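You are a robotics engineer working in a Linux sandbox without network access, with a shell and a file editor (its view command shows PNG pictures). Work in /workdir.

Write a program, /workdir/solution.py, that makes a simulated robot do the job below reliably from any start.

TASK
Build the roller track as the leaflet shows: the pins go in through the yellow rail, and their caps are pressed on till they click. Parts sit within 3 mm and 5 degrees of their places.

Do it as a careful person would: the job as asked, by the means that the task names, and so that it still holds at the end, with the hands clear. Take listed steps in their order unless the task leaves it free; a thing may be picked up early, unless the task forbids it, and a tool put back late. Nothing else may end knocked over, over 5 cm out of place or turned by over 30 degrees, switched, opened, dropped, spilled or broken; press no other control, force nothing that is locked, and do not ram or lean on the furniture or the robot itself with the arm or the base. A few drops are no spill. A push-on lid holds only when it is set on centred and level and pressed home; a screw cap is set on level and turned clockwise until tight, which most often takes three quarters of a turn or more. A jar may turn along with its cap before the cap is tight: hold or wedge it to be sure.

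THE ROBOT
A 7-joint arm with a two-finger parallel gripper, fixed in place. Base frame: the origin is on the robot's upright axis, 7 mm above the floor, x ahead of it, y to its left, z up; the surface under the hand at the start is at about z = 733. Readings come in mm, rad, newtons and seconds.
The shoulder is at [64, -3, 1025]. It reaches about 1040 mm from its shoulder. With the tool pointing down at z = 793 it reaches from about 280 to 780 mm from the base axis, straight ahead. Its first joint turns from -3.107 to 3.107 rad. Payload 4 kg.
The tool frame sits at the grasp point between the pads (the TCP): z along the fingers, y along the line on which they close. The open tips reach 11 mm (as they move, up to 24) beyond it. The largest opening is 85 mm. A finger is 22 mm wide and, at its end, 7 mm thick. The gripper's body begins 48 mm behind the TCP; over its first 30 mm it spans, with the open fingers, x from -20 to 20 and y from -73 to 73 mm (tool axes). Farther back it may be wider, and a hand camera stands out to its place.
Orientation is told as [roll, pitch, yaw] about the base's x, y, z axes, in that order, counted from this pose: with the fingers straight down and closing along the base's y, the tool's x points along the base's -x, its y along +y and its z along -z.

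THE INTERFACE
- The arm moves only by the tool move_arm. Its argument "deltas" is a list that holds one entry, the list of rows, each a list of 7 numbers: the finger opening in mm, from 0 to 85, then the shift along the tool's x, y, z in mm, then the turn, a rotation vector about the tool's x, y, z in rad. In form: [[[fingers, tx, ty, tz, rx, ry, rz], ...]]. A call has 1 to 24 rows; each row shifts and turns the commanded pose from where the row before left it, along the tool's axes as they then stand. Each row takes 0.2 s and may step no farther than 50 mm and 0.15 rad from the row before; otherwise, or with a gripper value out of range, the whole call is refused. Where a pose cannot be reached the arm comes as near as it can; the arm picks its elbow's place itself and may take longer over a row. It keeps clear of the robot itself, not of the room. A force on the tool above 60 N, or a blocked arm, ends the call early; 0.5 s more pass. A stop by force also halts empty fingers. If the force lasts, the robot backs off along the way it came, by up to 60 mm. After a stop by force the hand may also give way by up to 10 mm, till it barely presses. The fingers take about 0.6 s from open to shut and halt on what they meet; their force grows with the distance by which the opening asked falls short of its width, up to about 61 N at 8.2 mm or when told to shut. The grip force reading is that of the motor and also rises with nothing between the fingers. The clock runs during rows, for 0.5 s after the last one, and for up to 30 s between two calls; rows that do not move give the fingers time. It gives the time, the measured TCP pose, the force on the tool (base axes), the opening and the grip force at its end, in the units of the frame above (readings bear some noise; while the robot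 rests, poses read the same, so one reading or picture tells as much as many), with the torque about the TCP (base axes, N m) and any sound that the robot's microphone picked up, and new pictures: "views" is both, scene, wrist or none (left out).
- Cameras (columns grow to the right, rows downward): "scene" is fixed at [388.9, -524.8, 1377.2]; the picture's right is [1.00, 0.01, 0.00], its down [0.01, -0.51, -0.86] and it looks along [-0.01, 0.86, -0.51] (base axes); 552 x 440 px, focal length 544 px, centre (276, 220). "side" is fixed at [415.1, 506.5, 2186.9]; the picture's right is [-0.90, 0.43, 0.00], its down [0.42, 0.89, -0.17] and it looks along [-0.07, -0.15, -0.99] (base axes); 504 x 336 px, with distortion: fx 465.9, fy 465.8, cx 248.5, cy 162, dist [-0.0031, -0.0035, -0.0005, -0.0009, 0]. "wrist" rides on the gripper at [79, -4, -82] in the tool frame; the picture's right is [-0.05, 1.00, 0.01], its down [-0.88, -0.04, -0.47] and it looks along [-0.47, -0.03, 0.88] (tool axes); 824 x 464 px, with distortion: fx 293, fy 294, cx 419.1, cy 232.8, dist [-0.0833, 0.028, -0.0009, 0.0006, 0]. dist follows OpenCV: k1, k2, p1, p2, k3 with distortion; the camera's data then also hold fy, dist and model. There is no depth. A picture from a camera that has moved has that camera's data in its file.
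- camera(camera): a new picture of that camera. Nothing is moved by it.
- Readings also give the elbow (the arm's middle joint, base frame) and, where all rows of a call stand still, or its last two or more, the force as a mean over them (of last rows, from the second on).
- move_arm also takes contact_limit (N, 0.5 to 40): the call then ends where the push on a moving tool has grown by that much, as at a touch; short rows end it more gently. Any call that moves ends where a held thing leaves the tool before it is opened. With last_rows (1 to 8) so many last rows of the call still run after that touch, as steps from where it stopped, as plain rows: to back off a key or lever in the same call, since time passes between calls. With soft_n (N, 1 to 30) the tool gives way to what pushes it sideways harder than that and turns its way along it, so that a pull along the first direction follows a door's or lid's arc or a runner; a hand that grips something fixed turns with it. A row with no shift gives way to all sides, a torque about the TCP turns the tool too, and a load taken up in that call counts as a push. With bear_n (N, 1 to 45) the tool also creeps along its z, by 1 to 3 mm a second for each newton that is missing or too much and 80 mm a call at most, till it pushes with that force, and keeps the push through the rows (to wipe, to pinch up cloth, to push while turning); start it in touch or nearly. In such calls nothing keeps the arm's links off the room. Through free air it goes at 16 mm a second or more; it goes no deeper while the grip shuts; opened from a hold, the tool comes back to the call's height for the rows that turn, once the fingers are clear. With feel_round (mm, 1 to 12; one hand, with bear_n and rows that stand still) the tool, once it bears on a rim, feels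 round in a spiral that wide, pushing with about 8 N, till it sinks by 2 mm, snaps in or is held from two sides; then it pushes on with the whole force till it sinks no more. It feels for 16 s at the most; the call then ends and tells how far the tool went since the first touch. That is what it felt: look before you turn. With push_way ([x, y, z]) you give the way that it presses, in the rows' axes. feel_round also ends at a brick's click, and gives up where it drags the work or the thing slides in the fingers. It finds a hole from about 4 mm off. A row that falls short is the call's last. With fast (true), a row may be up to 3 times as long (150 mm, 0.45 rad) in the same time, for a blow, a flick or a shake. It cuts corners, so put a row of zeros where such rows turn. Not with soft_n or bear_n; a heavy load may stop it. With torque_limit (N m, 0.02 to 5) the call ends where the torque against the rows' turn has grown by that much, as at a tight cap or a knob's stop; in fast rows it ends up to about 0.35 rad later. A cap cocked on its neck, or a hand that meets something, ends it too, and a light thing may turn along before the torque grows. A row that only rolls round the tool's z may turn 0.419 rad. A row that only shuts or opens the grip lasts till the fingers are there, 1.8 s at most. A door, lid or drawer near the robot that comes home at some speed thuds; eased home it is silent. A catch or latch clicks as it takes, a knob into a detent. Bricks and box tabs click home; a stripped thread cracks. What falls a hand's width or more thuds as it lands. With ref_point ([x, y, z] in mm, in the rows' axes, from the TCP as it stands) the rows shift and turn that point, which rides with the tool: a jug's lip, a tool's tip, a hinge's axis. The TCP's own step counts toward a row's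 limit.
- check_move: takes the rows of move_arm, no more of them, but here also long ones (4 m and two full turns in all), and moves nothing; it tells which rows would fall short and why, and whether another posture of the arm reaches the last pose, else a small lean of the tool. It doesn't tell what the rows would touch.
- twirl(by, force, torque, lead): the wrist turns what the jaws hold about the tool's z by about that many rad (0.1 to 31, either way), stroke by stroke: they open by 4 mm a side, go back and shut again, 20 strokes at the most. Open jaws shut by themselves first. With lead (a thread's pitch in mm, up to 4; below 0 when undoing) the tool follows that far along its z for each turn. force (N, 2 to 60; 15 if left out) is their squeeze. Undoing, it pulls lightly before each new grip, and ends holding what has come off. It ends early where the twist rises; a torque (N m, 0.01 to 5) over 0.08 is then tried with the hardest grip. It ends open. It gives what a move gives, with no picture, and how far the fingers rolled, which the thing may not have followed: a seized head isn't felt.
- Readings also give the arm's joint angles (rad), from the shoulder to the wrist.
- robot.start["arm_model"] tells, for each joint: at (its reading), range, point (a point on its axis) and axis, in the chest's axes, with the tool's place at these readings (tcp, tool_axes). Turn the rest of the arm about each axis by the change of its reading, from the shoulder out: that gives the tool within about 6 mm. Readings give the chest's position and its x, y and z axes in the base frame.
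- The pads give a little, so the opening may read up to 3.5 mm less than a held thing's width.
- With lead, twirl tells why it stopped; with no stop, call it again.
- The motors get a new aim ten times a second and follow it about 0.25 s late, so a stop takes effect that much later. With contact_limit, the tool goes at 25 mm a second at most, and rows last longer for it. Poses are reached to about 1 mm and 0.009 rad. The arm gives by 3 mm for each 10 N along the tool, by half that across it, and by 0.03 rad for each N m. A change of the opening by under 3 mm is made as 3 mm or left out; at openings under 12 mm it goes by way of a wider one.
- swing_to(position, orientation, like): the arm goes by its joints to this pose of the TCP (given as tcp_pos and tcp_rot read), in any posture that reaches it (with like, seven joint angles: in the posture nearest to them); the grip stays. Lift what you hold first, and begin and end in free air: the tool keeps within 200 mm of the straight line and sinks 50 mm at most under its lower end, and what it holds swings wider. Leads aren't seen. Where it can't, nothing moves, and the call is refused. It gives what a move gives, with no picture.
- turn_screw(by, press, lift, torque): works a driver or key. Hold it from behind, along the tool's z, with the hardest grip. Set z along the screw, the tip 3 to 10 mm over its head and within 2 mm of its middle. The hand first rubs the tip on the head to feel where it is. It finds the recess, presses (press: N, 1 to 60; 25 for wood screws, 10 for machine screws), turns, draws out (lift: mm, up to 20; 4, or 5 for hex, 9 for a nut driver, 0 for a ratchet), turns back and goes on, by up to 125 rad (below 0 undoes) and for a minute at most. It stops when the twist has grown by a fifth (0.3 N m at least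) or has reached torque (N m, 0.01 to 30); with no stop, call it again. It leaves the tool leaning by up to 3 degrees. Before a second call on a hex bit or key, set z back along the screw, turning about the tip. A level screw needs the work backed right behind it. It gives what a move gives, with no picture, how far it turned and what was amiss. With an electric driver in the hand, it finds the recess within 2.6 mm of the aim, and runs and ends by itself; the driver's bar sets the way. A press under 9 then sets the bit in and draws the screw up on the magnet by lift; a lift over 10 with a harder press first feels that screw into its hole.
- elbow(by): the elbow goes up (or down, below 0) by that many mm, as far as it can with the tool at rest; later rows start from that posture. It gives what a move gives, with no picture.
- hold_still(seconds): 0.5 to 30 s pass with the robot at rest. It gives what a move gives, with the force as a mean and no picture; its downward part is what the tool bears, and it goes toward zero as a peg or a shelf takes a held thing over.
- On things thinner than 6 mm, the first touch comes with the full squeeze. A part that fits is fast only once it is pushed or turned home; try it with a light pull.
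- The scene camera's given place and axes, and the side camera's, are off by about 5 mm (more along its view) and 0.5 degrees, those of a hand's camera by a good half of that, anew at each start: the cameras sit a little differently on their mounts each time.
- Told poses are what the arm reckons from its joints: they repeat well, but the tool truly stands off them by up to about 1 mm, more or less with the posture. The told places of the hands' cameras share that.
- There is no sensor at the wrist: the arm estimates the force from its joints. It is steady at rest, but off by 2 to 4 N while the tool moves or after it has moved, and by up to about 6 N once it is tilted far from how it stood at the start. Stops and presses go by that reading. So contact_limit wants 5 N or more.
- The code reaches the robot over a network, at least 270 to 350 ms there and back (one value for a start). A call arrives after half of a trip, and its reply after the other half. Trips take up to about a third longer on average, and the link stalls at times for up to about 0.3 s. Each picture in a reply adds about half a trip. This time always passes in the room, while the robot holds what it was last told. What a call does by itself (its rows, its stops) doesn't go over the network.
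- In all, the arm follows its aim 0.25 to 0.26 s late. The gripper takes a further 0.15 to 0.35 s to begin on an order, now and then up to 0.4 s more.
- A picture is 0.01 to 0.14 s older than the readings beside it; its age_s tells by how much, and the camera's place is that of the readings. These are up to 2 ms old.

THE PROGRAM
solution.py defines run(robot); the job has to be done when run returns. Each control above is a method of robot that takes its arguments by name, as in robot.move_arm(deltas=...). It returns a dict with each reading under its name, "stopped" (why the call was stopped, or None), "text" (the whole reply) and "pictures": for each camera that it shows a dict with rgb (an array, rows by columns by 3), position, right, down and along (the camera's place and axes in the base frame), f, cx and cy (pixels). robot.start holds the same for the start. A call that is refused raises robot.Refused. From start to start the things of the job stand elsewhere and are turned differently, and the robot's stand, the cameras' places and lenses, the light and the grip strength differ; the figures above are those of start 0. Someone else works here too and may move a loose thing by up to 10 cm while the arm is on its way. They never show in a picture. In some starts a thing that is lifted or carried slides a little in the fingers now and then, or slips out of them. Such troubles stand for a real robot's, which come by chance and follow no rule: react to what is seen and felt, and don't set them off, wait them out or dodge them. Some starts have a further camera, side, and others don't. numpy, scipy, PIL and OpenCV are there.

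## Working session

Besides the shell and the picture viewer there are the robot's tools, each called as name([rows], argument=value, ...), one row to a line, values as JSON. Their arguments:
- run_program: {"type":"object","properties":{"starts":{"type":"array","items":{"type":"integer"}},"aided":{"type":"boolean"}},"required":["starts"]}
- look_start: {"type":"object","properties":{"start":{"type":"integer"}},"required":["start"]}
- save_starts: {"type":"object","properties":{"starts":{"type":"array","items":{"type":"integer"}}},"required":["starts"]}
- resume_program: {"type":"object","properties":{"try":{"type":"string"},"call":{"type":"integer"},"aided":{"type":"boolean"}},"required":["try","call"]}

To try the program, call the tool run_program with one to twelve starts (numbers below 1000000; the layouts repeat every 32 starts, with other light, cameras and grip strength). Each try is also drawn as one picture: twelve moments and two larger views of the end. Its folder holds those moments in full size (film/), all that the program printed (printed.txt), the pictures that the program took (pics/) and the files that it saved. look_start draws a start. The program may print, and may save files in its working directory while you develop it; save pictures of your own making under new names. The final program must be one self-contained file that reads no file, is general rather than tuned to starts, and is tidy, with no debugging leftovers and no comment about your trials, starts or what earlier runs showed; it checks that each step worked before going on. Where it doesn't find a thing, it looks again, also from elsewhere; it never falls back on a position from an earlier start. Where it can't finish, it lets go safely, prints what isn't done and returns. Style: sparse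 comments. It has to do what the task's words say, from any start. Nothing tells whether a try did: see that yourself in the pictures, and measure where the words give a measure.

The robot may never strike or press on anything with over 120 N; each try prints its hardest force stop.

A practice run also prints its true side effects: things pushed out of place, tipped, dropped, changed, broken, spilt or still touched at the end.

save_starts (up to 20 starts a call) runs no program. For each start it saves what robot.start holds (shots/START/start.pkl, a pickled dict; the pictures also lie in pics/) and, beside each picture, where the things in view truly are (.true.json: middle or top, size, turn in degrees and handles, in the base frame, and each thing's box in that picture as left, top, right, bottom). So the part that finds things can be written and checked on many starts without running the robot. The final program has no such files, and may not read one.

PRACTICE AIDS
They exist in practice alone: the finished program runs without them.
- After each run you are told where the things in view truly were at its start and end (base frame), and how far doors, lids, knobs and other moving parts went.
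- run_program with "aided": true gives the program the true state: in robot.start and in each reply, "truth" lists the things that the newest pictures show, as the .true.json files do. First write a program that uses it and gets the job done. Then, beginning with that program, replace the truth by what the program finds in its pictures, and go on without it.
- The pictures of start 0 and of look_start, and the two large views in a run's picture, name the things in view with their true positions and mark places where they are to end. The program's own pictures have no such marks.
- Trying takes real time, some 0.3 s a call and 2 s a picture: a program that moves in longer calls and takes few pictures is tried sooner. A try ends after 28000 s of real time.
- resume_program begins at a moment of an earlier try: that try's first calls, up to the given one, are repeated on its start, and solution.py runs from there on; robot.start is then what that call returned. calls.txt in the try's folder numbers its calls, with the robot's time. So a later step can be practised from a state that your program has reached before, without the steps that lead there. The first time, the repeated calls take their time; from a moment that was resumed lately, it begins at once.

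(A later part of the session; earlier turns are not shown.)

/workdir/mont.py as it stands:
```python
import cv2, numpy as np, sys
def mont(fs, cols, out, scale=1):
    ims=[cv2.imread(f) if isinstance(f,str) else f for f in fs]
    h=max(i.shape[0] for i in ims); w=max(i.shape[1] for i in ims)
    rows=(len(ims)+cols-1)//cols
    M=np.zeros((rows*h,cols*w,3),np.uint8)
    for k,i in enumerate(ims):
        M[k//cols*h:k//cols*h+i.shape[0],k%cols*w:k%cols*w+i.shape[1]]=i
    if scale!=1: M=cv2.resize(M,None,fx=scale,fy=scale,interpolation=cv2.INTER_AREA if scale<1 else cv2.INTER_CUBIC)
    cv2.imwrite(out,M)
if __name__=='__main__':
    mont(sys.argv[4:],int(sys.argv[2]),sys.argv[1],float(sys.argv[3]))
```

View /workdir/v/b.png

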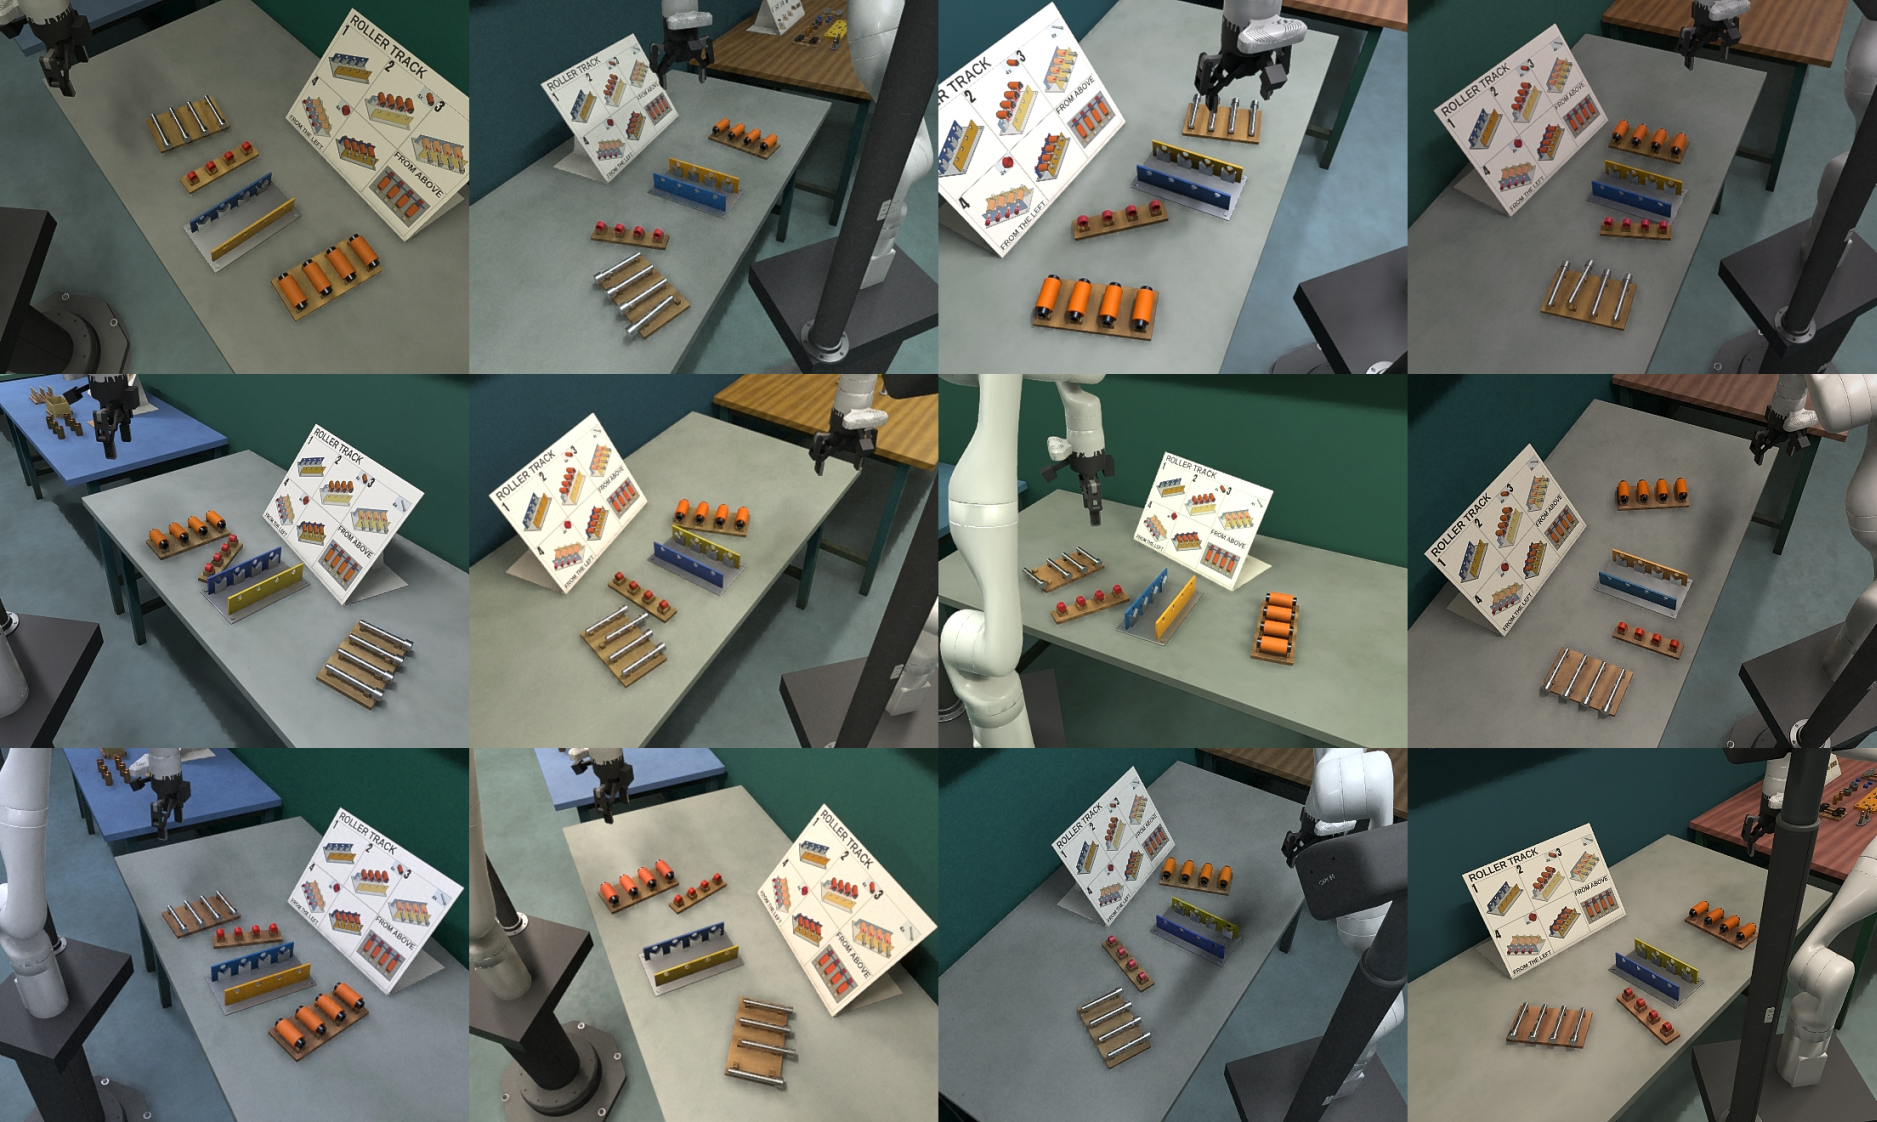

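View /workdir/v/c.png

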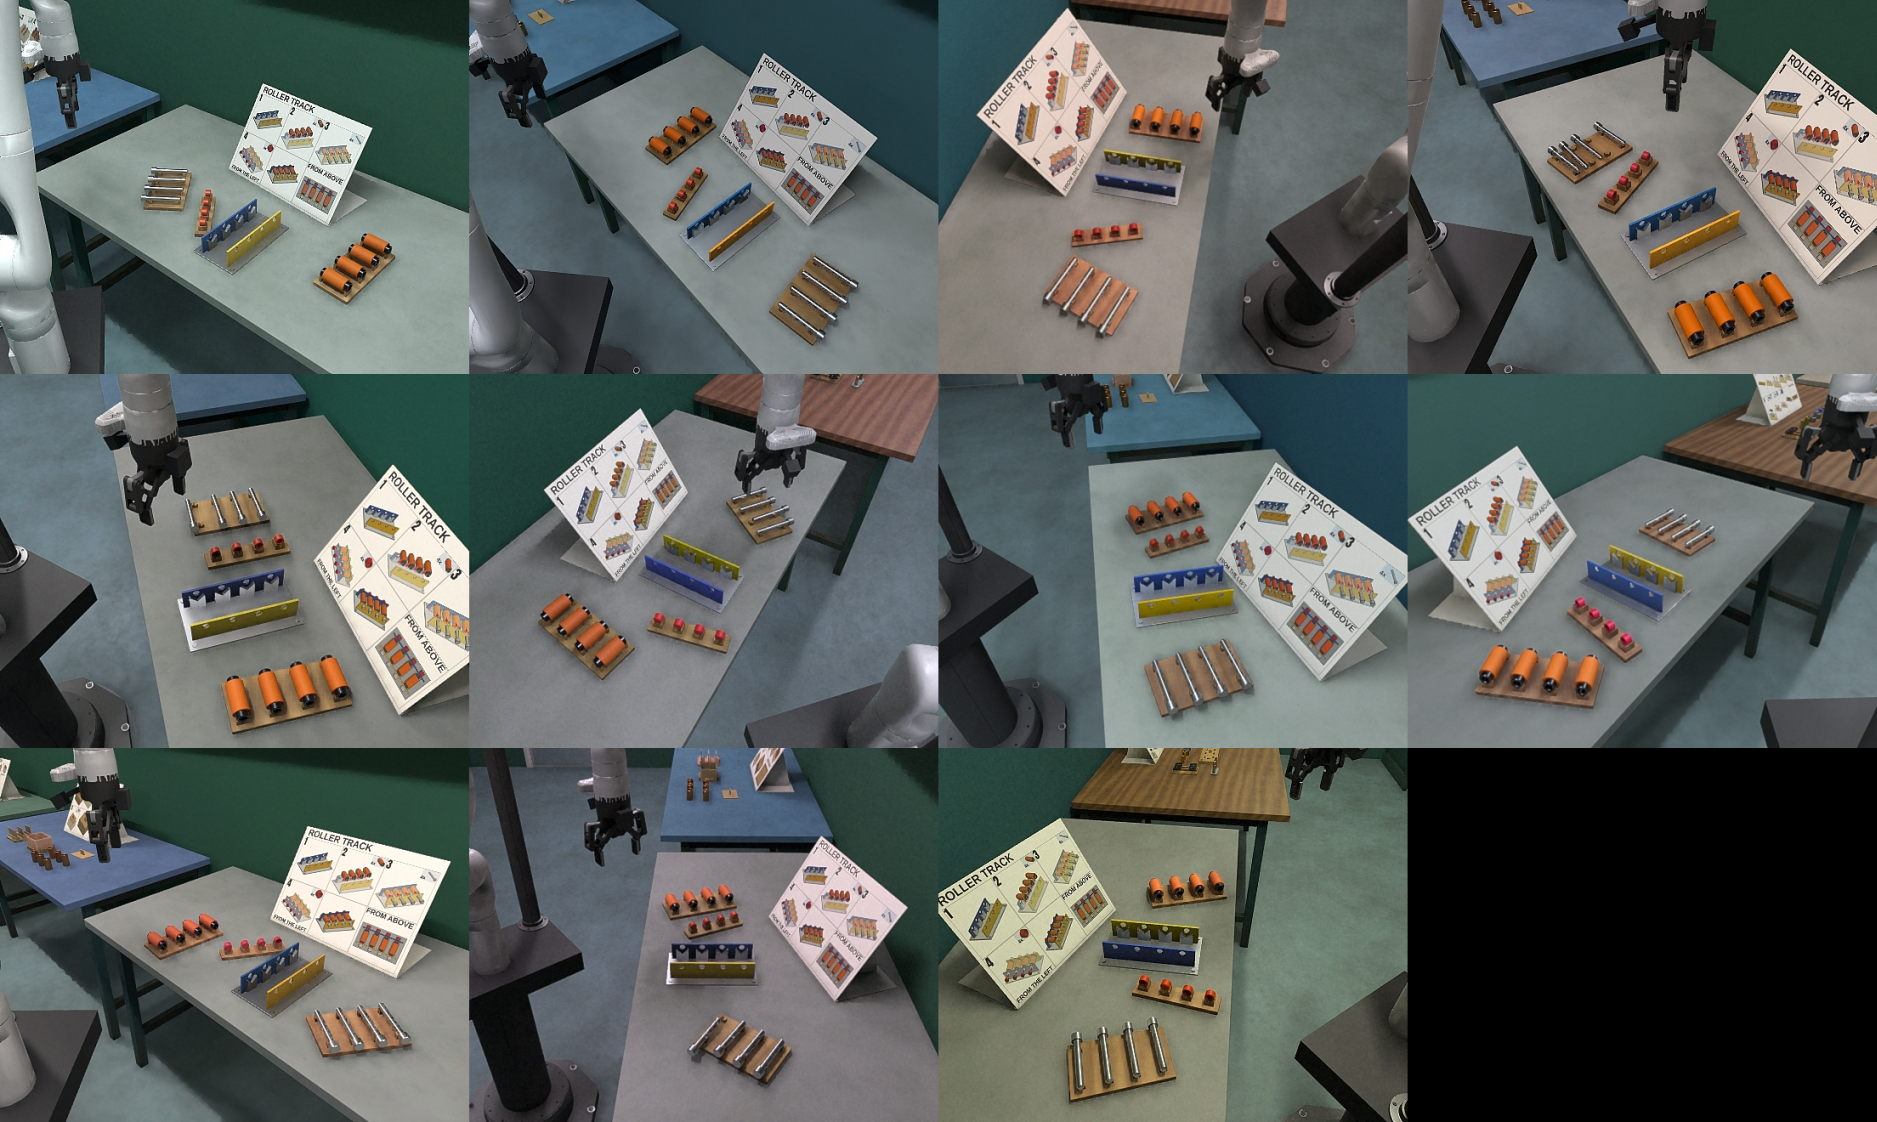

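```bash
cd /workdir; cat > lib0.py <<'E'
import numpy as np, cv2, pickle
from scipy.spatial.transform import Rotation as Rot
R0=np.diag([-1.,1.,-1.])
def Rof(rpy): return Rot.from_euler('xyz',rpy).as_matrix()@R0
def rpy_of(R): return Rot.from_matrix(R@R0).as_euler('xyz')
def down(yaw,pitch=0,roll=0): return Rof([roll,pitch,yaw])
class Arm:
    def __init__(s,robot):
        s.r=robot; s.last=robot.start; s.sync(); s.g=min(85,s.last['gripper_width']); s.log=[]
    def sync(s):
        s.p=np.array(s.last['tcp_pos'],float); s.R=Rof(s.last['tcp_rot'])
    def rows(s,p,R,g,step=45,astep=.14):
        p=np.array(p,float)
        w=Rot.from_matrix(s.R.T@R).as_rotvec()
        n=int(max(1,np.ceil(np.linalg.norm(p-s.p)/step),np.ceil(np.linalg.norm(w)/astep)))
        d=(p-s.p)/n; out=[]; dR=Rot.from_rotvec(w/n).as_matrix()
        for i in range(n):
            out.append([float(g),*(s.R.T@d).tolist(),*(w/n).tolist()]); s.R=s.R@dR; s.p=s.p+d
        return out
    def send(s,rows,views=None,**k):
        for i in range(0,len(rows),24):
            kk=dict(k)
            if views and i+24>=len(rows): kk['views']=views
            s.last=s.r.move_arm(deltas=[rows[i:i+24]],**kk)
            s.log.append(s.last)
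            L=s.last
            print('t=%.1f cmd'%L['time'],s.p.round(1),'at',L['tcp_pos'],L['tcp_rot'],'F',L['contact_force'],'T',L['torque'],'w',L['gripper_width'],L['gripper_force'],'stop',L['stopped'],{a:b for a,b in L.items() if a not in KN})
            if s.last['stopped']:
                s.sync(); break
        return s.last
    def go(s,p=None,R=None,g=None,step=45,still=0,**k):
        if g is not None: s.g=g
        rows=s.rows(s.p if p is None else p,s.R if R is None else R,s.g,step)
        rows+=[[float(s.g),0,0,0,0,0,0]]*still
        return s.send(rows,**k)
KN={'time','tcp_pos','tcp_rot','contact_force','torque','gripper_width','gripper_force','stopped','text','pictures','joint angles','elbow','chest position','chest axes','truth'}
E
cat > body.py <<'E'
def run(robot):
    import os
    print(os.getcwd(), [m for m in dir(robot) if not m.startswith('_')])
    a=Arm(robot)
    print(robot.start.get('truth'))
    d=np.radians
    a.go([400,370,1000],down(d(46),d(-20)),views='wrist')
    print(a.last['text'])
    a.go([390,260,950],down(d(46),d(15)),views='wrist')
    a.go([390,260,860],down(d(46),d(0)),views='wrist')
    a.go([420,240,830],down(d(140),d(0)),views='wrist')
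    a.go([460,210,800],down(d(140),d(-20)),views='wrist')
    a.go([420,240,860],down(d(140),d(0)))
    a.go([360,300,860],down(d(-40),d(0)),views='wrist')
    a.go([330,325,810],down(d(-40),d(-20)),views='wrist')
    a.go([330,325,860],down(d(-40),d(0)))
    a.go([222,411,820],down(d(-16),d(0)),views='wrist')
    a.go([222,411,820],down(d(74),d(0)),views='wrist')
    a.go([222,411,820],down(d(164),d(0)),views='wrist')
    a.go([222,411,860],down(d(118),d(0)))
    a.go([167,584,840],down(d(118),d(0)),views='wrist')
    a.go([300,300,880],down(d(46),d(0)))
    a.go([653,168,860],down(d(46),d(0)),views='wrist')
    a.go([653,168,820],down(d(136),d(0)),views='wrist')
    a.go(g=20,still=4,views='wrist')
    a.go(g=0,still=4,views='both')
    print(a.last.get('truth'))
    pickle.dump(a.log,open('log.pkl','wb'))
E
cat lib0.py body.py > solution.py
```

```text
(no output)
```

run_program(starts=[0], aided=true)

```text
start 0: the program ran to its end; ended at 44 s after 19 calls; force stops 0; side effects: none; picture: runs/003_start0/film.png
truly, at the start (base frame, mm): roller middle [90.0, 543.0, 767.0], turned 27.0 degrees; axle pin middle [600.0, 119.0, 760.0], turned -74.0 degrees; roller middle [142.0, 570.0, 767.0], turned 29.0 degrees; axle pin middle [635.0, 152.0, 760.0], turned -80.0 degrees; roller middle [193.0, 597.0, 767.0], turned -152.0 degrees; axle pin middle [671.0, 185.0, 760.0], turned -58.0 degrees; roller middle [244.0, 624.0, 767.0], turned 27.0 degrees; axle pin middle [706.0, 218.0, 760.0], turned -67.0 degrees; axle cap middle [202.0, 342.0, 766.0], turned -172.0 degrees; axle cap middle [216.0, 388.0, 766.0], turned -64.0 degrees; axle cap middle [229.0, 434.0, 766.0], turned -109.0 degrees; axle cap middle [242.0, 480.0, 766.0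], turned -108.0 degrees; cap board middle [222.0, 411.0, 747.0], turned -16.0 degrees; leaflet middle [547.0, 533.0, 856.0], turned -44.0 degrees; roller board middle [167.0, 584.0, 746.0], turned -62.0 degrees
truly, at the end (base frame, mm): roller middle [90.0, 543.0, 767.0], turned 27.0 degrees; axle pin middle [600.0, 119.0, 760.0], turned -74.0 degrees; roller middle [142.0, 570.0, 767.0], turned 29.0 degrees; axle pin middle [635.0, 152.0, 760.0], turned -80.0 degrees; roller middle [193.0, 597.0, 767.0], turned -152.0 degrees; axle pin middle [671.0, 185.0, 760.0], turned -58.0 degrees; roller middle [244.0, 624.0, 767.0], turned 27.0 degrees; axle pin middle [706.0, 218.0, 760.0], turned -67.0 degrees; axle cap middle [202.0, 342.0, 766.0], turned -172.0 degrees; axle cap middle [216.0, 388.0, 766.0], turned -64.0 degrees; axle cap middle [229.0, 434.0, 766.0], turned -109.0 degrees; axle cap middle [242.0, 480.0, 766.0], turned -108.0 degrees; cap board middle [222.0, 411.0, 747.0], turned -16.0 degrees
.06, -0.01] w 85.2 0.0 stop None {'out of reach, approached as far as the arm can': "row 1 (row 1: the arm would meet the robot's body; short by 3.0 mm and 0.122 rad)", "joints allow a turn about the tool's z of": [3.84, 0.0]}
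t=41.5 cmd [653. 168. 820.] at [61.2, 133.6, 938.5] [-0.232, -0.23, -0.581] F [0.3, -0.2, -1.0] T [0.15, 0.07, -0.01] w 20.0 0.1 stop None {'mean force': [0.27, -0.21, -1.04], "joints allow a turn about the tool's z of": [3.84, 0.0]}
t=43.9 cmd [653. 168. 820.] at [61.2, 133.6, 938.5] [-0.232, -0.23, -0.581] F [0.3, -0.1, -1.0] T [0.12, 0.06, -0.01] w 0.0 46.8 stop None {'mean force': [0.31, -0.21, -1.03], "joints allow a turn about the tool's z of": [3.84, 0.0]}
[{'name': 'roller', 'centre': [90.0, 543.0, 767.0], 'size': [32.0, 32.0, 75.0], 'yaw': 27.0, 'tilt': 90, 'foot_top_z': [751.0, 782.0]}, {'name': 'axle pin', 'centre': [600.0, 119.0, 760.0], 'size': [21.0, 21.0, 112.0], 'yaw': -74.0, 'tilt': 90, 'foot_top_z': [750.0, 770.0]}, {'name': 'roller', 'centre': [142.0, 570.0, 767.0], 'size': [32.0, 32.0, 75.0], 'yaw': 29.0, 'tilt': 90, 'foot_top_z': [751.0, 782.0]}, {'name': 'axle pin', 'centre': [635.0, 152.0, 760.0], 'size': [21.0, 21.0, 112.0], 'yaw': -80.0, 'tilt': 90, 'foot_top_z': [750.0, 770.0]}, {'name': 'roller', 'centre': [193.0, 597.0, 767.0], 'size': [32.0, 32.0, 75.0], 'yaw': -152.0, 'tilt': 90, 'foot_top_z': [751.0, 782.0]}, {'name': 'axle pin', 'centre': [671.0, 185.0, 760.0], 'size': [21.0, 21.0, 112.0], 'yaw': -58.0, 'tilt': 90, 'foot_top_z': [750.0, 770.0]}, {'name': 'roller', 'centre': [244.0, 624.0, 767.0], 'size': [32.0, 32.0, 75.0], 'yaw': 27.0, 'tilt': 90, 'foot_top_z': [751.0, 782.0]}, {'name': 'axle pin', 'centre': [706.0, 218.0, 760.0], 'size': [21.0, 21.0, 112.0], 'yaw': -67.0, 'tilt': 90, 'foot_top_z': [750.0, 770.0]}, {'name': 'axle cap', 'centre': [202.0, 342.0, 766.0], 'size': [21.0, 21.0, 15.0], 'yaw': -172.0, 'tilt': 90, 'foot_top_z': [755.0, 776.0]}, {'name': 'axle cap', 'centre': [216.0, 388.0, 766.0], 'size': [21.0, 21.0, 15.0], 'yaw':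 -64.0, 'tilt': 91, 'foot_top_z': [755.0, 776.0]}, {'name': 'axle cap', 'centre': [229.0, 434.0, 766.0], 'size': [21.0, 21.0, 15.0], 'yaw': -109.0, 'tilt': 90, 'foot_top_z': [755.0, 776.0]}, {'name': 'axle cap', 'centre': [242.0, 480.0, 766.0], 'size': [21.0, 21.0, 15.0], 'yaw': -108.0, 'tilt': 90, 'foot_top_z': [755.0, 776.0]}, {'name': 'cap board', 'centre': [222.0, 411.0, 747.0], 'size': [44.0, 188.0, 27.0], 'yaw': -16.0, 'tilt': 0, 'foot_top_z': [733.0, 760.0]}]
```

```bash
cd /workdir; ls runs/003_start0 runs/003_start0/*/; cut -c1-420 runs/003_start0/printed.txt; head -5 runs/003_start0/calls.txt | cut -c1-300
```

```text
runs/003_start0:
calls.txt
film
film.png
log.pkl
pics
printed.txt
solution.py

runs/003_start0/film/:
00_0s.png
01_6s.png
02_11s.png
03_11s.png
04_17s.png
05_25s.png
06_30s.png
07_35s.png
08_42s.png
09_42s.png
10_44s.png
11_44s.png

runs/003_start0/pics/:
000_scene.json
000_scene.png
000_side.json
000_side.png
000_wrist.json
000_wrist.png
001_wrist.json
001_wrist.png
002_wrist.json
002_wrist.png
003_wrist.json
003_wrist.png
005_wrist.json
005_wrist.png
006_wrist.json
006_wrist.png
009_wrist.json
009_wrist.png
011_wrist.json
011_wrist.png
013_wrist.json
013_wrist.png
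014_wrist.json
014_wrist.png
016_wrist.json
016_wrist.png
019_wrist.json
019_wrist.png
022_wrist.json
022_wrist.png
023_wrist.json
023_wrist.png
024_wrist.json
024_wrist.png
026_scene.json
026_scene.png
026_wrist.json
026_wrist.png
/workdir/runs/003_start0 ['Refused', 'start']
[{'name': 'roller', 'centre': [90.0, 543.0, 767.0], 'size': [32.0, 32.0, 75.0], 'yaw': 27.0, 'tilt': 90, 'foot_top_z': [751.0, 782.0]}, {'name': 'axle pin', 'centre': [600.0, 119.0, 760.0], 'size': [21.0, 21.0, 112.0], 'yaw': -74.0, 'tilt': 90, 'foot_top_z': [750.0, 770.0]}, {'name': 'roller', 'centre': [142.0, 570.0, 767.0], 'size': [32.0, 32.0, 75.0], 'yaw': 29.0, 'tilt': 90, 'foot_top_z': [751.0, 782.0]}, {'name':
t=2.1 cmd [ 400.  370. 1000.] at [400.9, 369.8, 999.8] [0.004, -0.349, 0.804] F [-0.9, -2.0, -0.9] T [0.32, -0.11, -0.01] w 85.2 0.0 stop None {"joints allow a turn about the tool's z of": [6.283, -0.873]}
time: 2.1
tcp_pos: [400.9, 369.8, 999.8]
tcp_rot: [0.004, -0.349, 0.804]
contact_force: [-0.9, -2.0, -0.9]
torque: [0.32, -0.11, -0.01]
gripper_width: 85.2
gripper_force: 0.0
joint angles: [0.716, 0.284, -0.141, 1.747, 0.072, 0.766, 3.06]
elbow: [152.0, 73.0, 1428.8]
joints allow a turn about the tool's z of: [6.283, -0.873]
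chest position: [-0.1, -0.1, 1024.9]
chest axes: [[1.0, 0.0, 0.0], [0.0, 1.0, 0.0], [0.0, 0.0, 1.0]]
t=4.1 cmd [390. 260. 950.] at [390.3, 260.2, 950.2] [0.005, 0.26, 0.805] F [-1.2, 0.2, 0.1] T [-0.09, -0.18, 0.14] w 85.2 0.0 stop None {"joints allow a turn about the tool's z of": [6.283, -0.698]}
t=5.5 cmd [390. 260. 860.] at [390.2, 260.1, 860.5] [0.0, 0.0, 0.804] F [-1.5, -1.7, 0.3] T [0.31, -0.21, 0.09] w 85.2 0.0 stop None {"joints allow a turn about the tool's z of": [6.283, -0.873]}
t=8.5 cmd [420. 240. 830.] at [407.5, 246.9, 842.1] [-0.002, -0.002, 1.756] F [-1.4, -0.5, -0.5] T [0.03, -0.15, -0.03] w 85.2 0.0 stop None {'out of reach, approached as far as the arm can': 'row 8 (row 8: joint 6, 7 at its end (1 is at the shoulder); short by 4.0 mm and 0.122 rad)', "joints allow a turn about the tool's z of": [6.283, 0.0]}
t=9.7 cmd [460. 210. 800.] at [407.2, 244.1, 841.1] [0.004, -0.019, 1.749] F [0.8, 1.0, -1.7] T [-0.4, 0.25, -0.08] w 85.2 0.0 stop None {'out of reach, approached as far as the arm can': 'row 1 (row 1: joint 6, 7 at its end (1 is at the shoulder); short by 16.0 mm and 0.087 rad)', "joints allow a turn about the tool's z of": [6.283, 0.0]}
t=11.3 cmd [420. 240. 860.] at [392.2, 308.9, 882.2] [0.0, 0.33, 1.749] F [0.4, -1.7, -0.4] T [0.18, -0.09, 0.14] w 85.2 0.0 stop None {"joints allow a turn about the tool's z of": [6.283, 0.0]}
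t=16.7 cmd [360. 300. 860.] at [385.9, 389.5, 854.3] [-0.003, -0.326, -1.396] F [-1.8, -0.7, 0.4] T [0.04, -0.27, 0.13] w 85.2 0.1 stop None {"joints allow a turn about the tool's z of": [4.538, -2.967]}
t=18.2 cmd [330. 325. 810.] at [382.1, 409.7, 794.3] [-0.001, -0.683, -1.393] F [-1.8, -0.5, -0.8] T [-0.14, -0.19, 0.35] w 85.2 0.1 stop None {"joints allow a turn about the tool's z of": [4.189, -2.793]}
t=19.8 cmd [330. 325. 860.] at [378.8, 426.3, 841.3] [0.003, -0.328, -1.394] F [-1.3, 0.3, -1.3] T [-0.03, -0.28, 0.19] w 85.2 0.1 stop None {"joints allow a turn about the tool's z of": [4.363, -2.967]}
t=21.4 cmd [222. 411. 820.] at [354.6, 541.0, 759.2] [-0.138, -0.298, -0.958] F [-1.2, 0.5, -0.7] T [-0.14, -0.25, 0.12] w 85.2 0.0 stop None {"joints allow a turn about the tool's z of": [4.014, -2.269]}
t=24.7 cmd [222. 411. 820.] at [354.6, 540.9, 759.1] [-0.297, 0.129, 0.578] F [-0.8, 0.3, -0.4] T [0.18, -0.09, -0.1] w 85.2 0.7 stop None {"joints allow a turn about the tool's z of": [5.585, -0.698]}
t=27.8 cmd [222. 411. 820.] at [354.9, 540.4, 758.7] [-0.103, 0.314, 1.429] F [-2.0, 0.1, 0.7] T [-0.03, -0.24, -0.01] w 85.2 0.0 stop None {'out of reach, approached as far as the arm can': 'row 7 (row 7: joint 7 at its end (1 is at the shoulder); short by 0.0 mm and 0.07 rad)', "joints allow a turn about the tool's z of": [6.109, 0.0]}
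t=30.0 cmd [222. 411. 860.] at [352.8, 553.8, 797.6] [-0.297, 0.147, 0.618] F [-1.5, -0.7, -0.3] T [-0.03, -0.11, 0.07] w 85.2 0.1 stop None {"joints allow a turn about the tool's z of": [5.411, -0.698]}
t=31.7 cmd [167. 584. 840.] at [386.8, 566.7, 789.6] [-0.293, 0.145, 0.621] F [-1.6, -2.9, 0.5] T [0.27, -0.28, 0.25] w 85.2 0.1 stop None {'out of reach, approached as far as the arm can': 'row 2 (row 2: joint 4 at its end (1 is at the shoulder); short by 36.0 mm and 0.0 rad)', "joints allow a turn about the tool's z of": [5.585, -0.349]}
t=35.2 cmd [300. 300. 880.] at [122.3, 411.3, 867.3] [-0.231, -0.236, -0.59] F [-0.1, 1.2, 1.2] T [-0.19, -0.13, 0.13] w 85.2 0.0 stop None {"joints allow a turn about the tool's z of": [4.538, -2.967]}
t=37.6 cmd [653. 168. 860.] at [61.2, 133.8, 938.5] [-0.23, -0.231, -0.59] F [-0.1, -0.4, -0.4] T [0.15, -0.01, -0.1] w 85.2 0.0 stop None {'out of reach, approached as far as the arm can': "row 8 (row 8: the arm would meet the robot's body; short by 42.0 mm and 0.0 rad)", "joints allow a turn about the tool's z of": [3.84, 0.0]}
t=38.8 cmd [653. 168. 820.] at [61.1, 133.6, 938.5] [-0.232, -0.23, -0.581] F [0.2, -0.2, -1.1] T [0.14, 0.06, -0.01] w 85.2 0.0 stop None {'out of reach, approached as far as the arm can': "row 1 (row 1: the arm would meet the robot's body; short by 3.0 mm and 0.122 rad)", "joints allow a turn about the tool's z of": [3.84, 0.0]}
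t=41.5 cmd [653. 168. 820.] at [61.2, 133.6, 938.5] [-0.232, -0.23, -0.581] F [0.3, -0.2, -1.0] T [0.15, 0.07, -0.01] w 20.0 0.1 stop None {'mean force': [0.27, -0.21, -1.04], "joints allow a turn about the tool's z of": [3.84, 0.0]}
t=43.9 cmd [653. 168. 820.] at [61.2, 133.6, 938.5] [-0.232, -0.23, -0.581] F [0.3, -0.1, -1.0] T [0.12, 0.06, -0.01] w 0.0 46.8 stop None {'mean force': [0.31, -0.21, -1.03], "joints allow a turn about the tool's z of": [3.84, 0.0]}
[{'name': 'roller', 'centre': [90.0, 543.0, 767.0], 'size': [32.0, 32.0, 75.0], 'yaw': 27.0, 'tilt': 90, 'foot_top_z': [751.0, 782.0]}, {'name': 'axle pin', 'centre': [600.0, 119.0, 760.0], 'size': [21.0, 21.0, 112.0], 'yaw': -74.0, 'tilt': 90, 'foot_top_z': [750.0, 770.0]}, {'name': 'roller', 'centre': [142.0, 570.0, 767.0], 'size': [32.0, 32.0, 75.0], 'yaw': 29.0, 'tilt': 90, 'foot_top_z': [751.0, 782.0]}, {'name':
1 2.1 s move_arm
2 4.1 s move_arm
3 5.5 s move_arm
4 8.5 s move_arm
5 9.7 s move_arm
```

View /workdir/runs/003_start0/film.png

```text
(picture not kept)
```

```bash
cd /workdir; python3 mont.py v/a.png 2 1.15 runs/003_start0/pics/00{1,2,3,5}_wrist.png
```

```text
(no output)
```

View /workdir/v/a.png

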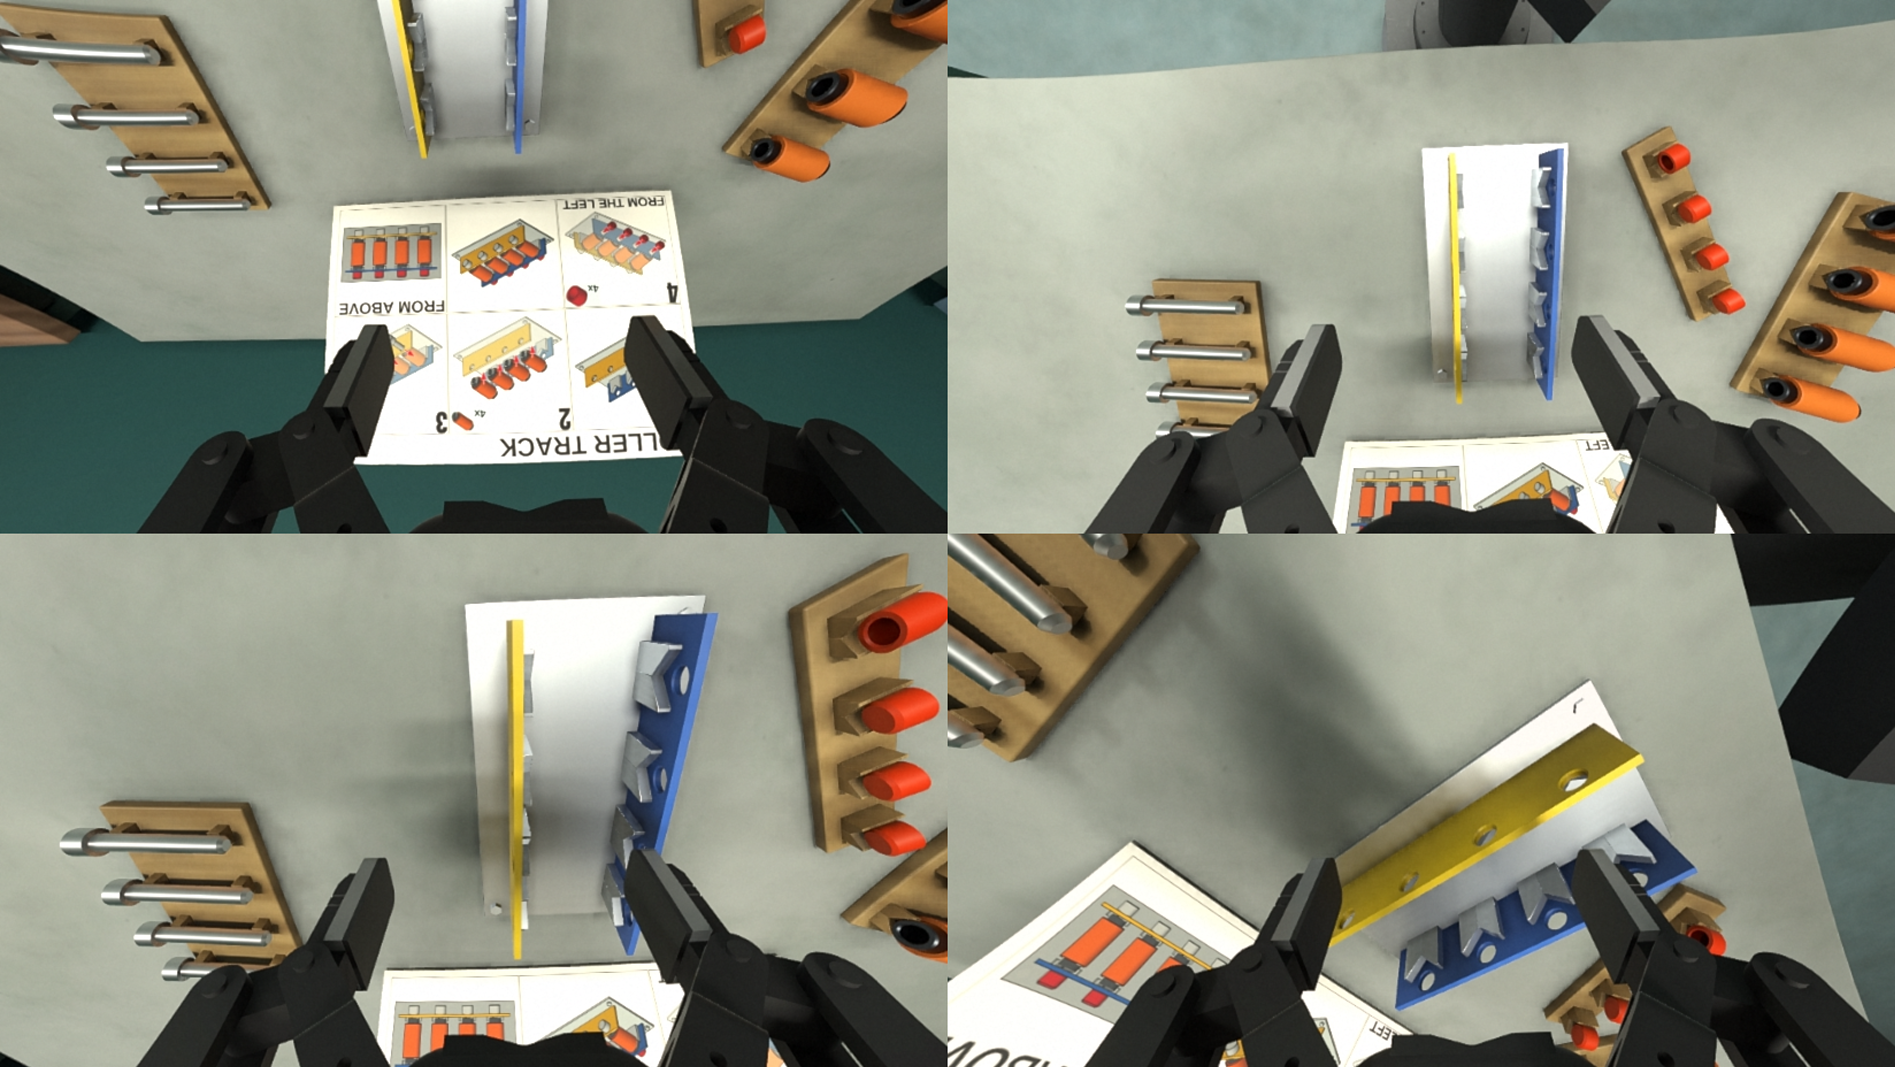

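```bash
cd /workdir; python3 - <<'E'
s=open('lib0.py').read()
s=s.replace("if s.last['stopped']:","if s.last['stopped'] or any(k.startswith('out of reach') for k in L):")
s=s.replace("'truth'}","'truth',\"joints allow a turn about the tool's z of\"}")
s=s.replace("'stop',L['stopped'],","'stop',L['stopped'],np.round(L['joint angles'],2).tolist(),")
open('lib0.py','w').write(s)
E
cat > body.py <<'E'
def run(robot):
    a=Arm(robot)
    d=np.radians
    a.go([360,300,900],down(d(-44),d(0)),views='wrist')
    a.go([370,280,840],down(d(-44),d(0)),views='wrist')
    a.go([345,305,810],down(d(-44),d(-25)),views='wrist')
    a.go([330,325,860],down(d(-44),d(0)))
    a.go([222,411,820],down(d(-16),d(0)),views='wrist')
    a.go([216,388,800],down(d(-16),d(0)),views='wrist')
    a.go([222,411,820],down(d(-106),d(0)),views='wrist')
    a.go([216,388,800],down(d(-196),d(0)),views='wrist')
    a.go([222,411,860],down(d(-196),d(0)))
    a.go([167,584,840],down(d(-62),d(0)),views='wrist')
    a.go([167,584,840],down(d(-152),d(0)),views='wrist')
    a.go([300,300,880],down(d(-134),d(0)))
    a.go([390,260,880],down(d(-134),d(0)),views='wrist')
    a.go([390,260,900],down(d(-224),d(0)),views='wrist')
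    a.go([390,260,840],down(d(-224),d(0)),views='wrist')
    a.go([405,245,810],down(d(-224),d(-25)),views='wrist')
    a.go([440,210,790],down(d(-224),d(-45)),views='wrist')
    a.go([440,210,860],down(d(-224),d(0)))
    a.go([653,168,860],down(d(-224),d(0)),views='wrist')
    a.go([653,168,800],down(d(-224),d(0)),views='wrist')
    a.go([653,168,820],down(d(-134),d(0)),views='wrist')
    a.go([653,168,800],down(d(-44),d(0)),views='wrist')
    a.go([560,100,800],g=20,still=4,views='wrist')
    a.go(g=0,still=4,views='wrist')
    pickle.dump(a.log,open('log.pkl','wb'))
E
cat lib0.py body.py > solution.py
```

```text
(no output)
```

run_program(starts=[0], aided=true)

```text
start 0: the program ran to its end; ended at 55 s after 24 calls; force stops 0; side effects: none; picture: runs/004_start0/film.png
truly, at the start (base frame, mm): roller middle [90.0, 543.0, 767.0], turned 27.0 degrees; axle pin middle [600.0, 119.0, 760.0], turned -74.0 degrees; roller middle [142.0, 570.0, 767.0], turned 29.0 degrees; axle pin middle [635.0, 152.0, 760.0], turned -80.0 degrees; roller middle [193.0, 597.0, 767.0], turned -152.0 degrees; axle pin middle [671.0, 185.0, 760.0], turned -58.0 degrees; roller middle [244.0, 624.0, 767.0], turned 27.0 degrees; axle pin middle [706.0, 218.0, 760.0], turned -67.0 degrees; axle cap middle [202.0, 342.0, 766.0], turned -172.0 degrees; axle cap middle [216.0, 388.0, 766.0], turned -64.0 degrees; axle cap middle [229.0, 434.0, 766.0], turned -109.0 degrees; axle cap middle [242.0, 480.0, 766.0], turned -108.0 degrees; cap board middle [222.0, 411.0, 747.0], turned -16.0 degrees; leaflet middle [547.0, 533.0, 856.0], turned -44.0 degrees; roller board middle [167.0, 584.0, 746.0], turned -62.0 degrees
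truly, at the end (base frame, mm): roller middle [90.0, 543.0, 767.0], turned 27.0 degrees; axle pin middle [600.0, 119.0, 760.0], turned -74.0 degrees; roller middle [142.0, 570.0, 767.0], turned 29.0 degrees; axle pin middle [635.0, 152.0, 760.0], turned -80.0 degrees; roller middle [193.0, 597.0, 767.0], turned -152.0 degrees; axle pin middle [671.0, 185.0, 760.0], turned -58.0 degrees; roller middle [244.0, 624.0, 767.0], turned 27.0 degrees; axle pin middle [706.0, 218.0, 760.0], turned -67.0 degrees; axle cap middle [202.0, 342.0, 766.0], turned -172.0 degrees; axle cap middle [216.0, 388.0, 766.0], turned -64.0 degrees; axle cap middle [229.0, 434.0, 766.0], turned -109.0 degrees; axle cap middle [242.0, 480.0, 766.0], turned -108.0 degrees; pin board middle [648.0, 174.0, 745.0], turned -47.0 degrees; leaflet middle [547.0, 533.0, 856.0], turned -44.0 degrees
24, -0.6, 1.18, -0.51] {}
t=28.3 cmd [300. 300. 880.] at [300.0, 299.8, 878.9] [-0.005, 0.001, -2.342] F [-0.9, -1.2, 0.9] T [0.1, -0.02, 0.0] w 85.2 0.1 stop None [1.4, 0.46, 0.7, 1.99, -0.4, 0.84, 0.32] {}
t=29.7 cmd [390. 260. 880.] at [390.3, 260.0, 878.8] [-0.007, 0.0, -2.344] F [-2.1, -0.7, 0.0] T [-0.12, -0.17, -0.08] w 85.2 0.0 stop None [1.14, 0.53, 0.69, 1.87, -0.43, 0.9, 0.56] {}
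t=33.0 cmd [390. 260. 900.] at [389.8, 259.9, 899.4] [-0.004, 0.0, 2.37] F [-1.2, -0.5, -1.3] T [-0.13, -0.02, 0.05] w 85.2 0.0 stop None [1.4, 0.65, 1.14, 1.85, -0.67, 1.09, -0.78] {}
t=34.4 cmd [390. 260. 840.] at [389.8, 259.4, 839.4] [-0.002, 0.0, 2.372] F [-1.4, -0.2, -0.3] T [-0.02, -0.28, -0.12] w 85.2 0.0 stop None [1.34, 0.74, 1.05, 1.92, -0.79, 0.96, -0.67] {}
t=36.1 cmd [405. 245. 810.] at [404.5, 245.9, 810.3] [-0.007, -0.436, 2.377] F [-0.7, -2.5, -0.9] T [0.24, 0.11, -0.08] w 85.2 0.1 stop None [0.83, 0.83, 0.78, 1.81, -0.97, 1.24, -0.32] {}
t=37.6 cmd [440. 210. 790.] at [439.3, 209.8, 789.1] [0.002, -0.787, 2.372] F [0.8, -0.7, -0.3] T [-0.07, 0.1, -0.1] w 85.2 0.1 stop None [0.46, 1.07, 0.64, 1.53, -0.99, 1.59, -0.2] {}
t=39.7 cmd [440. 210. 860.] at [440.2, 209.5, 859.6] [0.0, 0.0, 2.372] F [-0.5, -1.6, -2.9] T [0.26, 0.18, 0.0] w 85.2 0.0 stop None [1.17, 0.72, 1.06, 1.85, -0.74, 1.02, -0.57] {}
t=41.7 cmd [653. 168. 860.] at [652.7, 167.4, 859.1] [0.003, -0.002, 2.374] F [-1.3, 0.3, -0.6] T [-0.15, -0.25, -0.09] w 85.2 0.0 stop None [0.66, 1.03, 0.96, 1.1, -0.8, 1.37, -0.59] {}
t=43.0 cmd [653. 168. 800.] at [653.1, 166.8, 799.5] [0.001, 0.0, 2.374] F [-0.6, 0.3, -0.7] T [-0.22, -0.04, 0.03] w 85.2 0.2 stop None [0.66, 1.09, 0.91, 1.16, -0.83, 1.25, -0.56] {}
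t=46.4 cmd [653. 168. 820.] at [653.2, 167.3, 820.1] [0.002, 0.0, -2.339] F [-0.7, -1.2, -1.7] T [0.15, 0.11, 0.11] w 85.2 0.1 stop None [0.55, 0.98, 0.61, 1.14, -0.55, 1.17, 0.86] {}
t=49.7 cmd [653. 168. 800.] at [653.0, 167.2, 798.9] [0.002, -0.002, -0.768] F [-0.3, -1.6, -0.8] T [0.01, 0.11, 0.15] w 85.2 0.2 stop None [0.4, 0.96, 0.27, 1.15, -0.25, 1.06, 2.26] {}
t=52.1 cmd [560. 100. 800.] at [559.6, 99.8, 799.7] [0.003, 0.0, -0.768] F [-1.0, -0.5, -0.6] T [0.13, -0.25, 0.15] w 20.0 0.0 stop None [0.35, 0.76, 0.26, 1.62, -0.25, 0.8, 2.38] {'mean force': [-1.18, -0.78, -0.61]}
t=54.4 cmd [560. 100. 800.] at [559.6, 99.8, 799.6] [0.004, 0.0, -0.769] F [-1.1, -0.6, -0.6] T [0.16, -0.27, 0.15] w 0.0 45.8 stop None [0.35, 0.76, 0.26, 1.62, -0.25, 0.8, 2.38] {'mean force': [-1.01, -0.54, -0.57]}
```

```bash
cd /workdir; cut -c1-200 runs/004_start0/printed.txt | head -12; f=(runs/004_start0/pics/0*_wrist.png); python3 mont.py v/a.png 2 1.1 ${f[@]:2:6}; python3 mont.py v/b.png 2 1.1 ${f[8]} ${f[9]} ${f[10]} ${f[12]} ${f[13]} ${f[14]};  python3 mont.py v/c.png 2 1.1 ${f[@]:15:6}
```

```text
t=1.9 cmd [360. 300. 900.] at [361.0, 299.9, 899.1] [-0.005, 0.0, -0.772] F [-0.6, -0.7, 1.1] T [-0.05, -0.01, 0.07] w 85.2 0.0 stop None [0.9, 0.44, 0.16, 1.8, -0.09, 0.91, 1.67] {}
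t=3.4 cmd [370. 280. 840.] at [370.5, 279.1, 839.4] [0.002, 0.0, -0.768] F [-2.3, -1.8, 0.0] T [0.14, -0.27, 0.18] w 85.2 0.0 stop None [0.85, 0.53, 0.17, 1.91, -0.13, 0.71, 1.77] {}
t=5.1 cmd [345. 305. 810.] at [345.7, 304.9, 809.5] [-0.004, -0.436, -0.772] F [-0.2, -0.9, 0.2] T [0.27, 0.11, 0.2] w 85.2 0.0 stop None [1.43, 0.72, 0.47, 1.88, 0.18, 0.72, 1.18] {}
t=7.1 cmd [330. 325. 860.] at [331.3, 325.0, 860.0] [-0.002, -0.002, -0.77] F [-0.9, -1.6, -2.1] T [0.16, 0.05, -0.06] w 85.2 0.0 stop None [1.0, 0.5, 0.18, 1.86, -0.12, 0.78, 1.61] {}
t=8.8 cmd [222. 411. 820.] at [221.5, 411.2, 819.0] [-0.002, 0.002, -0.281] F [0.7, -2.1, -1.2] T [0.2, 0.23, -0.02] w 85.2 0.0 stop None [1.22, 0.61, 0.04, 1.84, -0.04, 0.7, 1.7] {}
t=10.0 cmd [216. 388. 800.] at [216.5, 388.1, 800.2] [0.002, 0.0, -0.281] F [0.2, -1.0, -0.3] T [-0.02, 0.18, -0.1] w 85.2 0.0 stop None [1.21, 0.61, 0.04, 1.93, -0.04, 0.6, 1.71] {}
t=13.3 cmd [222. 411. 820.] at [222.5, 410.6, 820.4] [-0.001, 0.004, -1.854] F [-1.9, -1.6, -0.2] T [0.26, -0.15, 0.08] w 85.2 0.1 stop None [1.52, 0.64, 0.49, 1.86, -0.43, 0.75, 0.49] {}
t=16.7 cmd [216. 388. 800.] at [216.7, 387.6, 799.3] [-0.001, -0.004, 2.861] F [-1.8, -0.5, 0.2] T [-0.03, -0.27, 0.04] w 85.2 0.1 stop None [1.75, 0.76, 0.87, 1.96, -0.81, 0.82, -0.71] {}
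t=18.1 cmd [222. 411. 860.] at [222.5, 410.6, 860.3] [-0.004, -0.004, 2.864] F [-1.3, -2.6, -2.6] T [0.31, -0.14, -0.07] w 85.2 0.1 stop None [1.81, 0.7, 0.97, 1.83, -0.69, 1.0, -0.82] {}
t=22.2 cmd [167. 584. 840.] at [167.5, 584.3, 839.6] [0.0, -0.002, -1.079] F [-0.5, -2.7, -1.0] T [0.25, -0.05, -0.09] w 85.2 0.0 stop None [1.55, 0.87, 0.34, 1.22, -0.29, 1.1, 0.87] {}
t=25.6 cmd [167. 584. 840.] at [166.3, 583.6, 839.0] [-0.002, -0.003, -2.653] F [0.7, -1.3, -1.8] T [0.14, 0.17, 0.14] w 85.2 0.1 stop None [1.72, 0.93, 0.7, 1.24, -0.6, 1.18, -0.51] {}
t=28.3 cmd [300. 300. 880.] at [300.0, 299.8, 878.9] [-0.005, 0.001, -2.342] F [-0.9, -1.2, 0.9] T [0.1, -0.02, 0.0] w 85.2 0.1 stop None [1.4, 0.46, 0.7, 1.99, -0.4, 0.84, 0.32] {}
```

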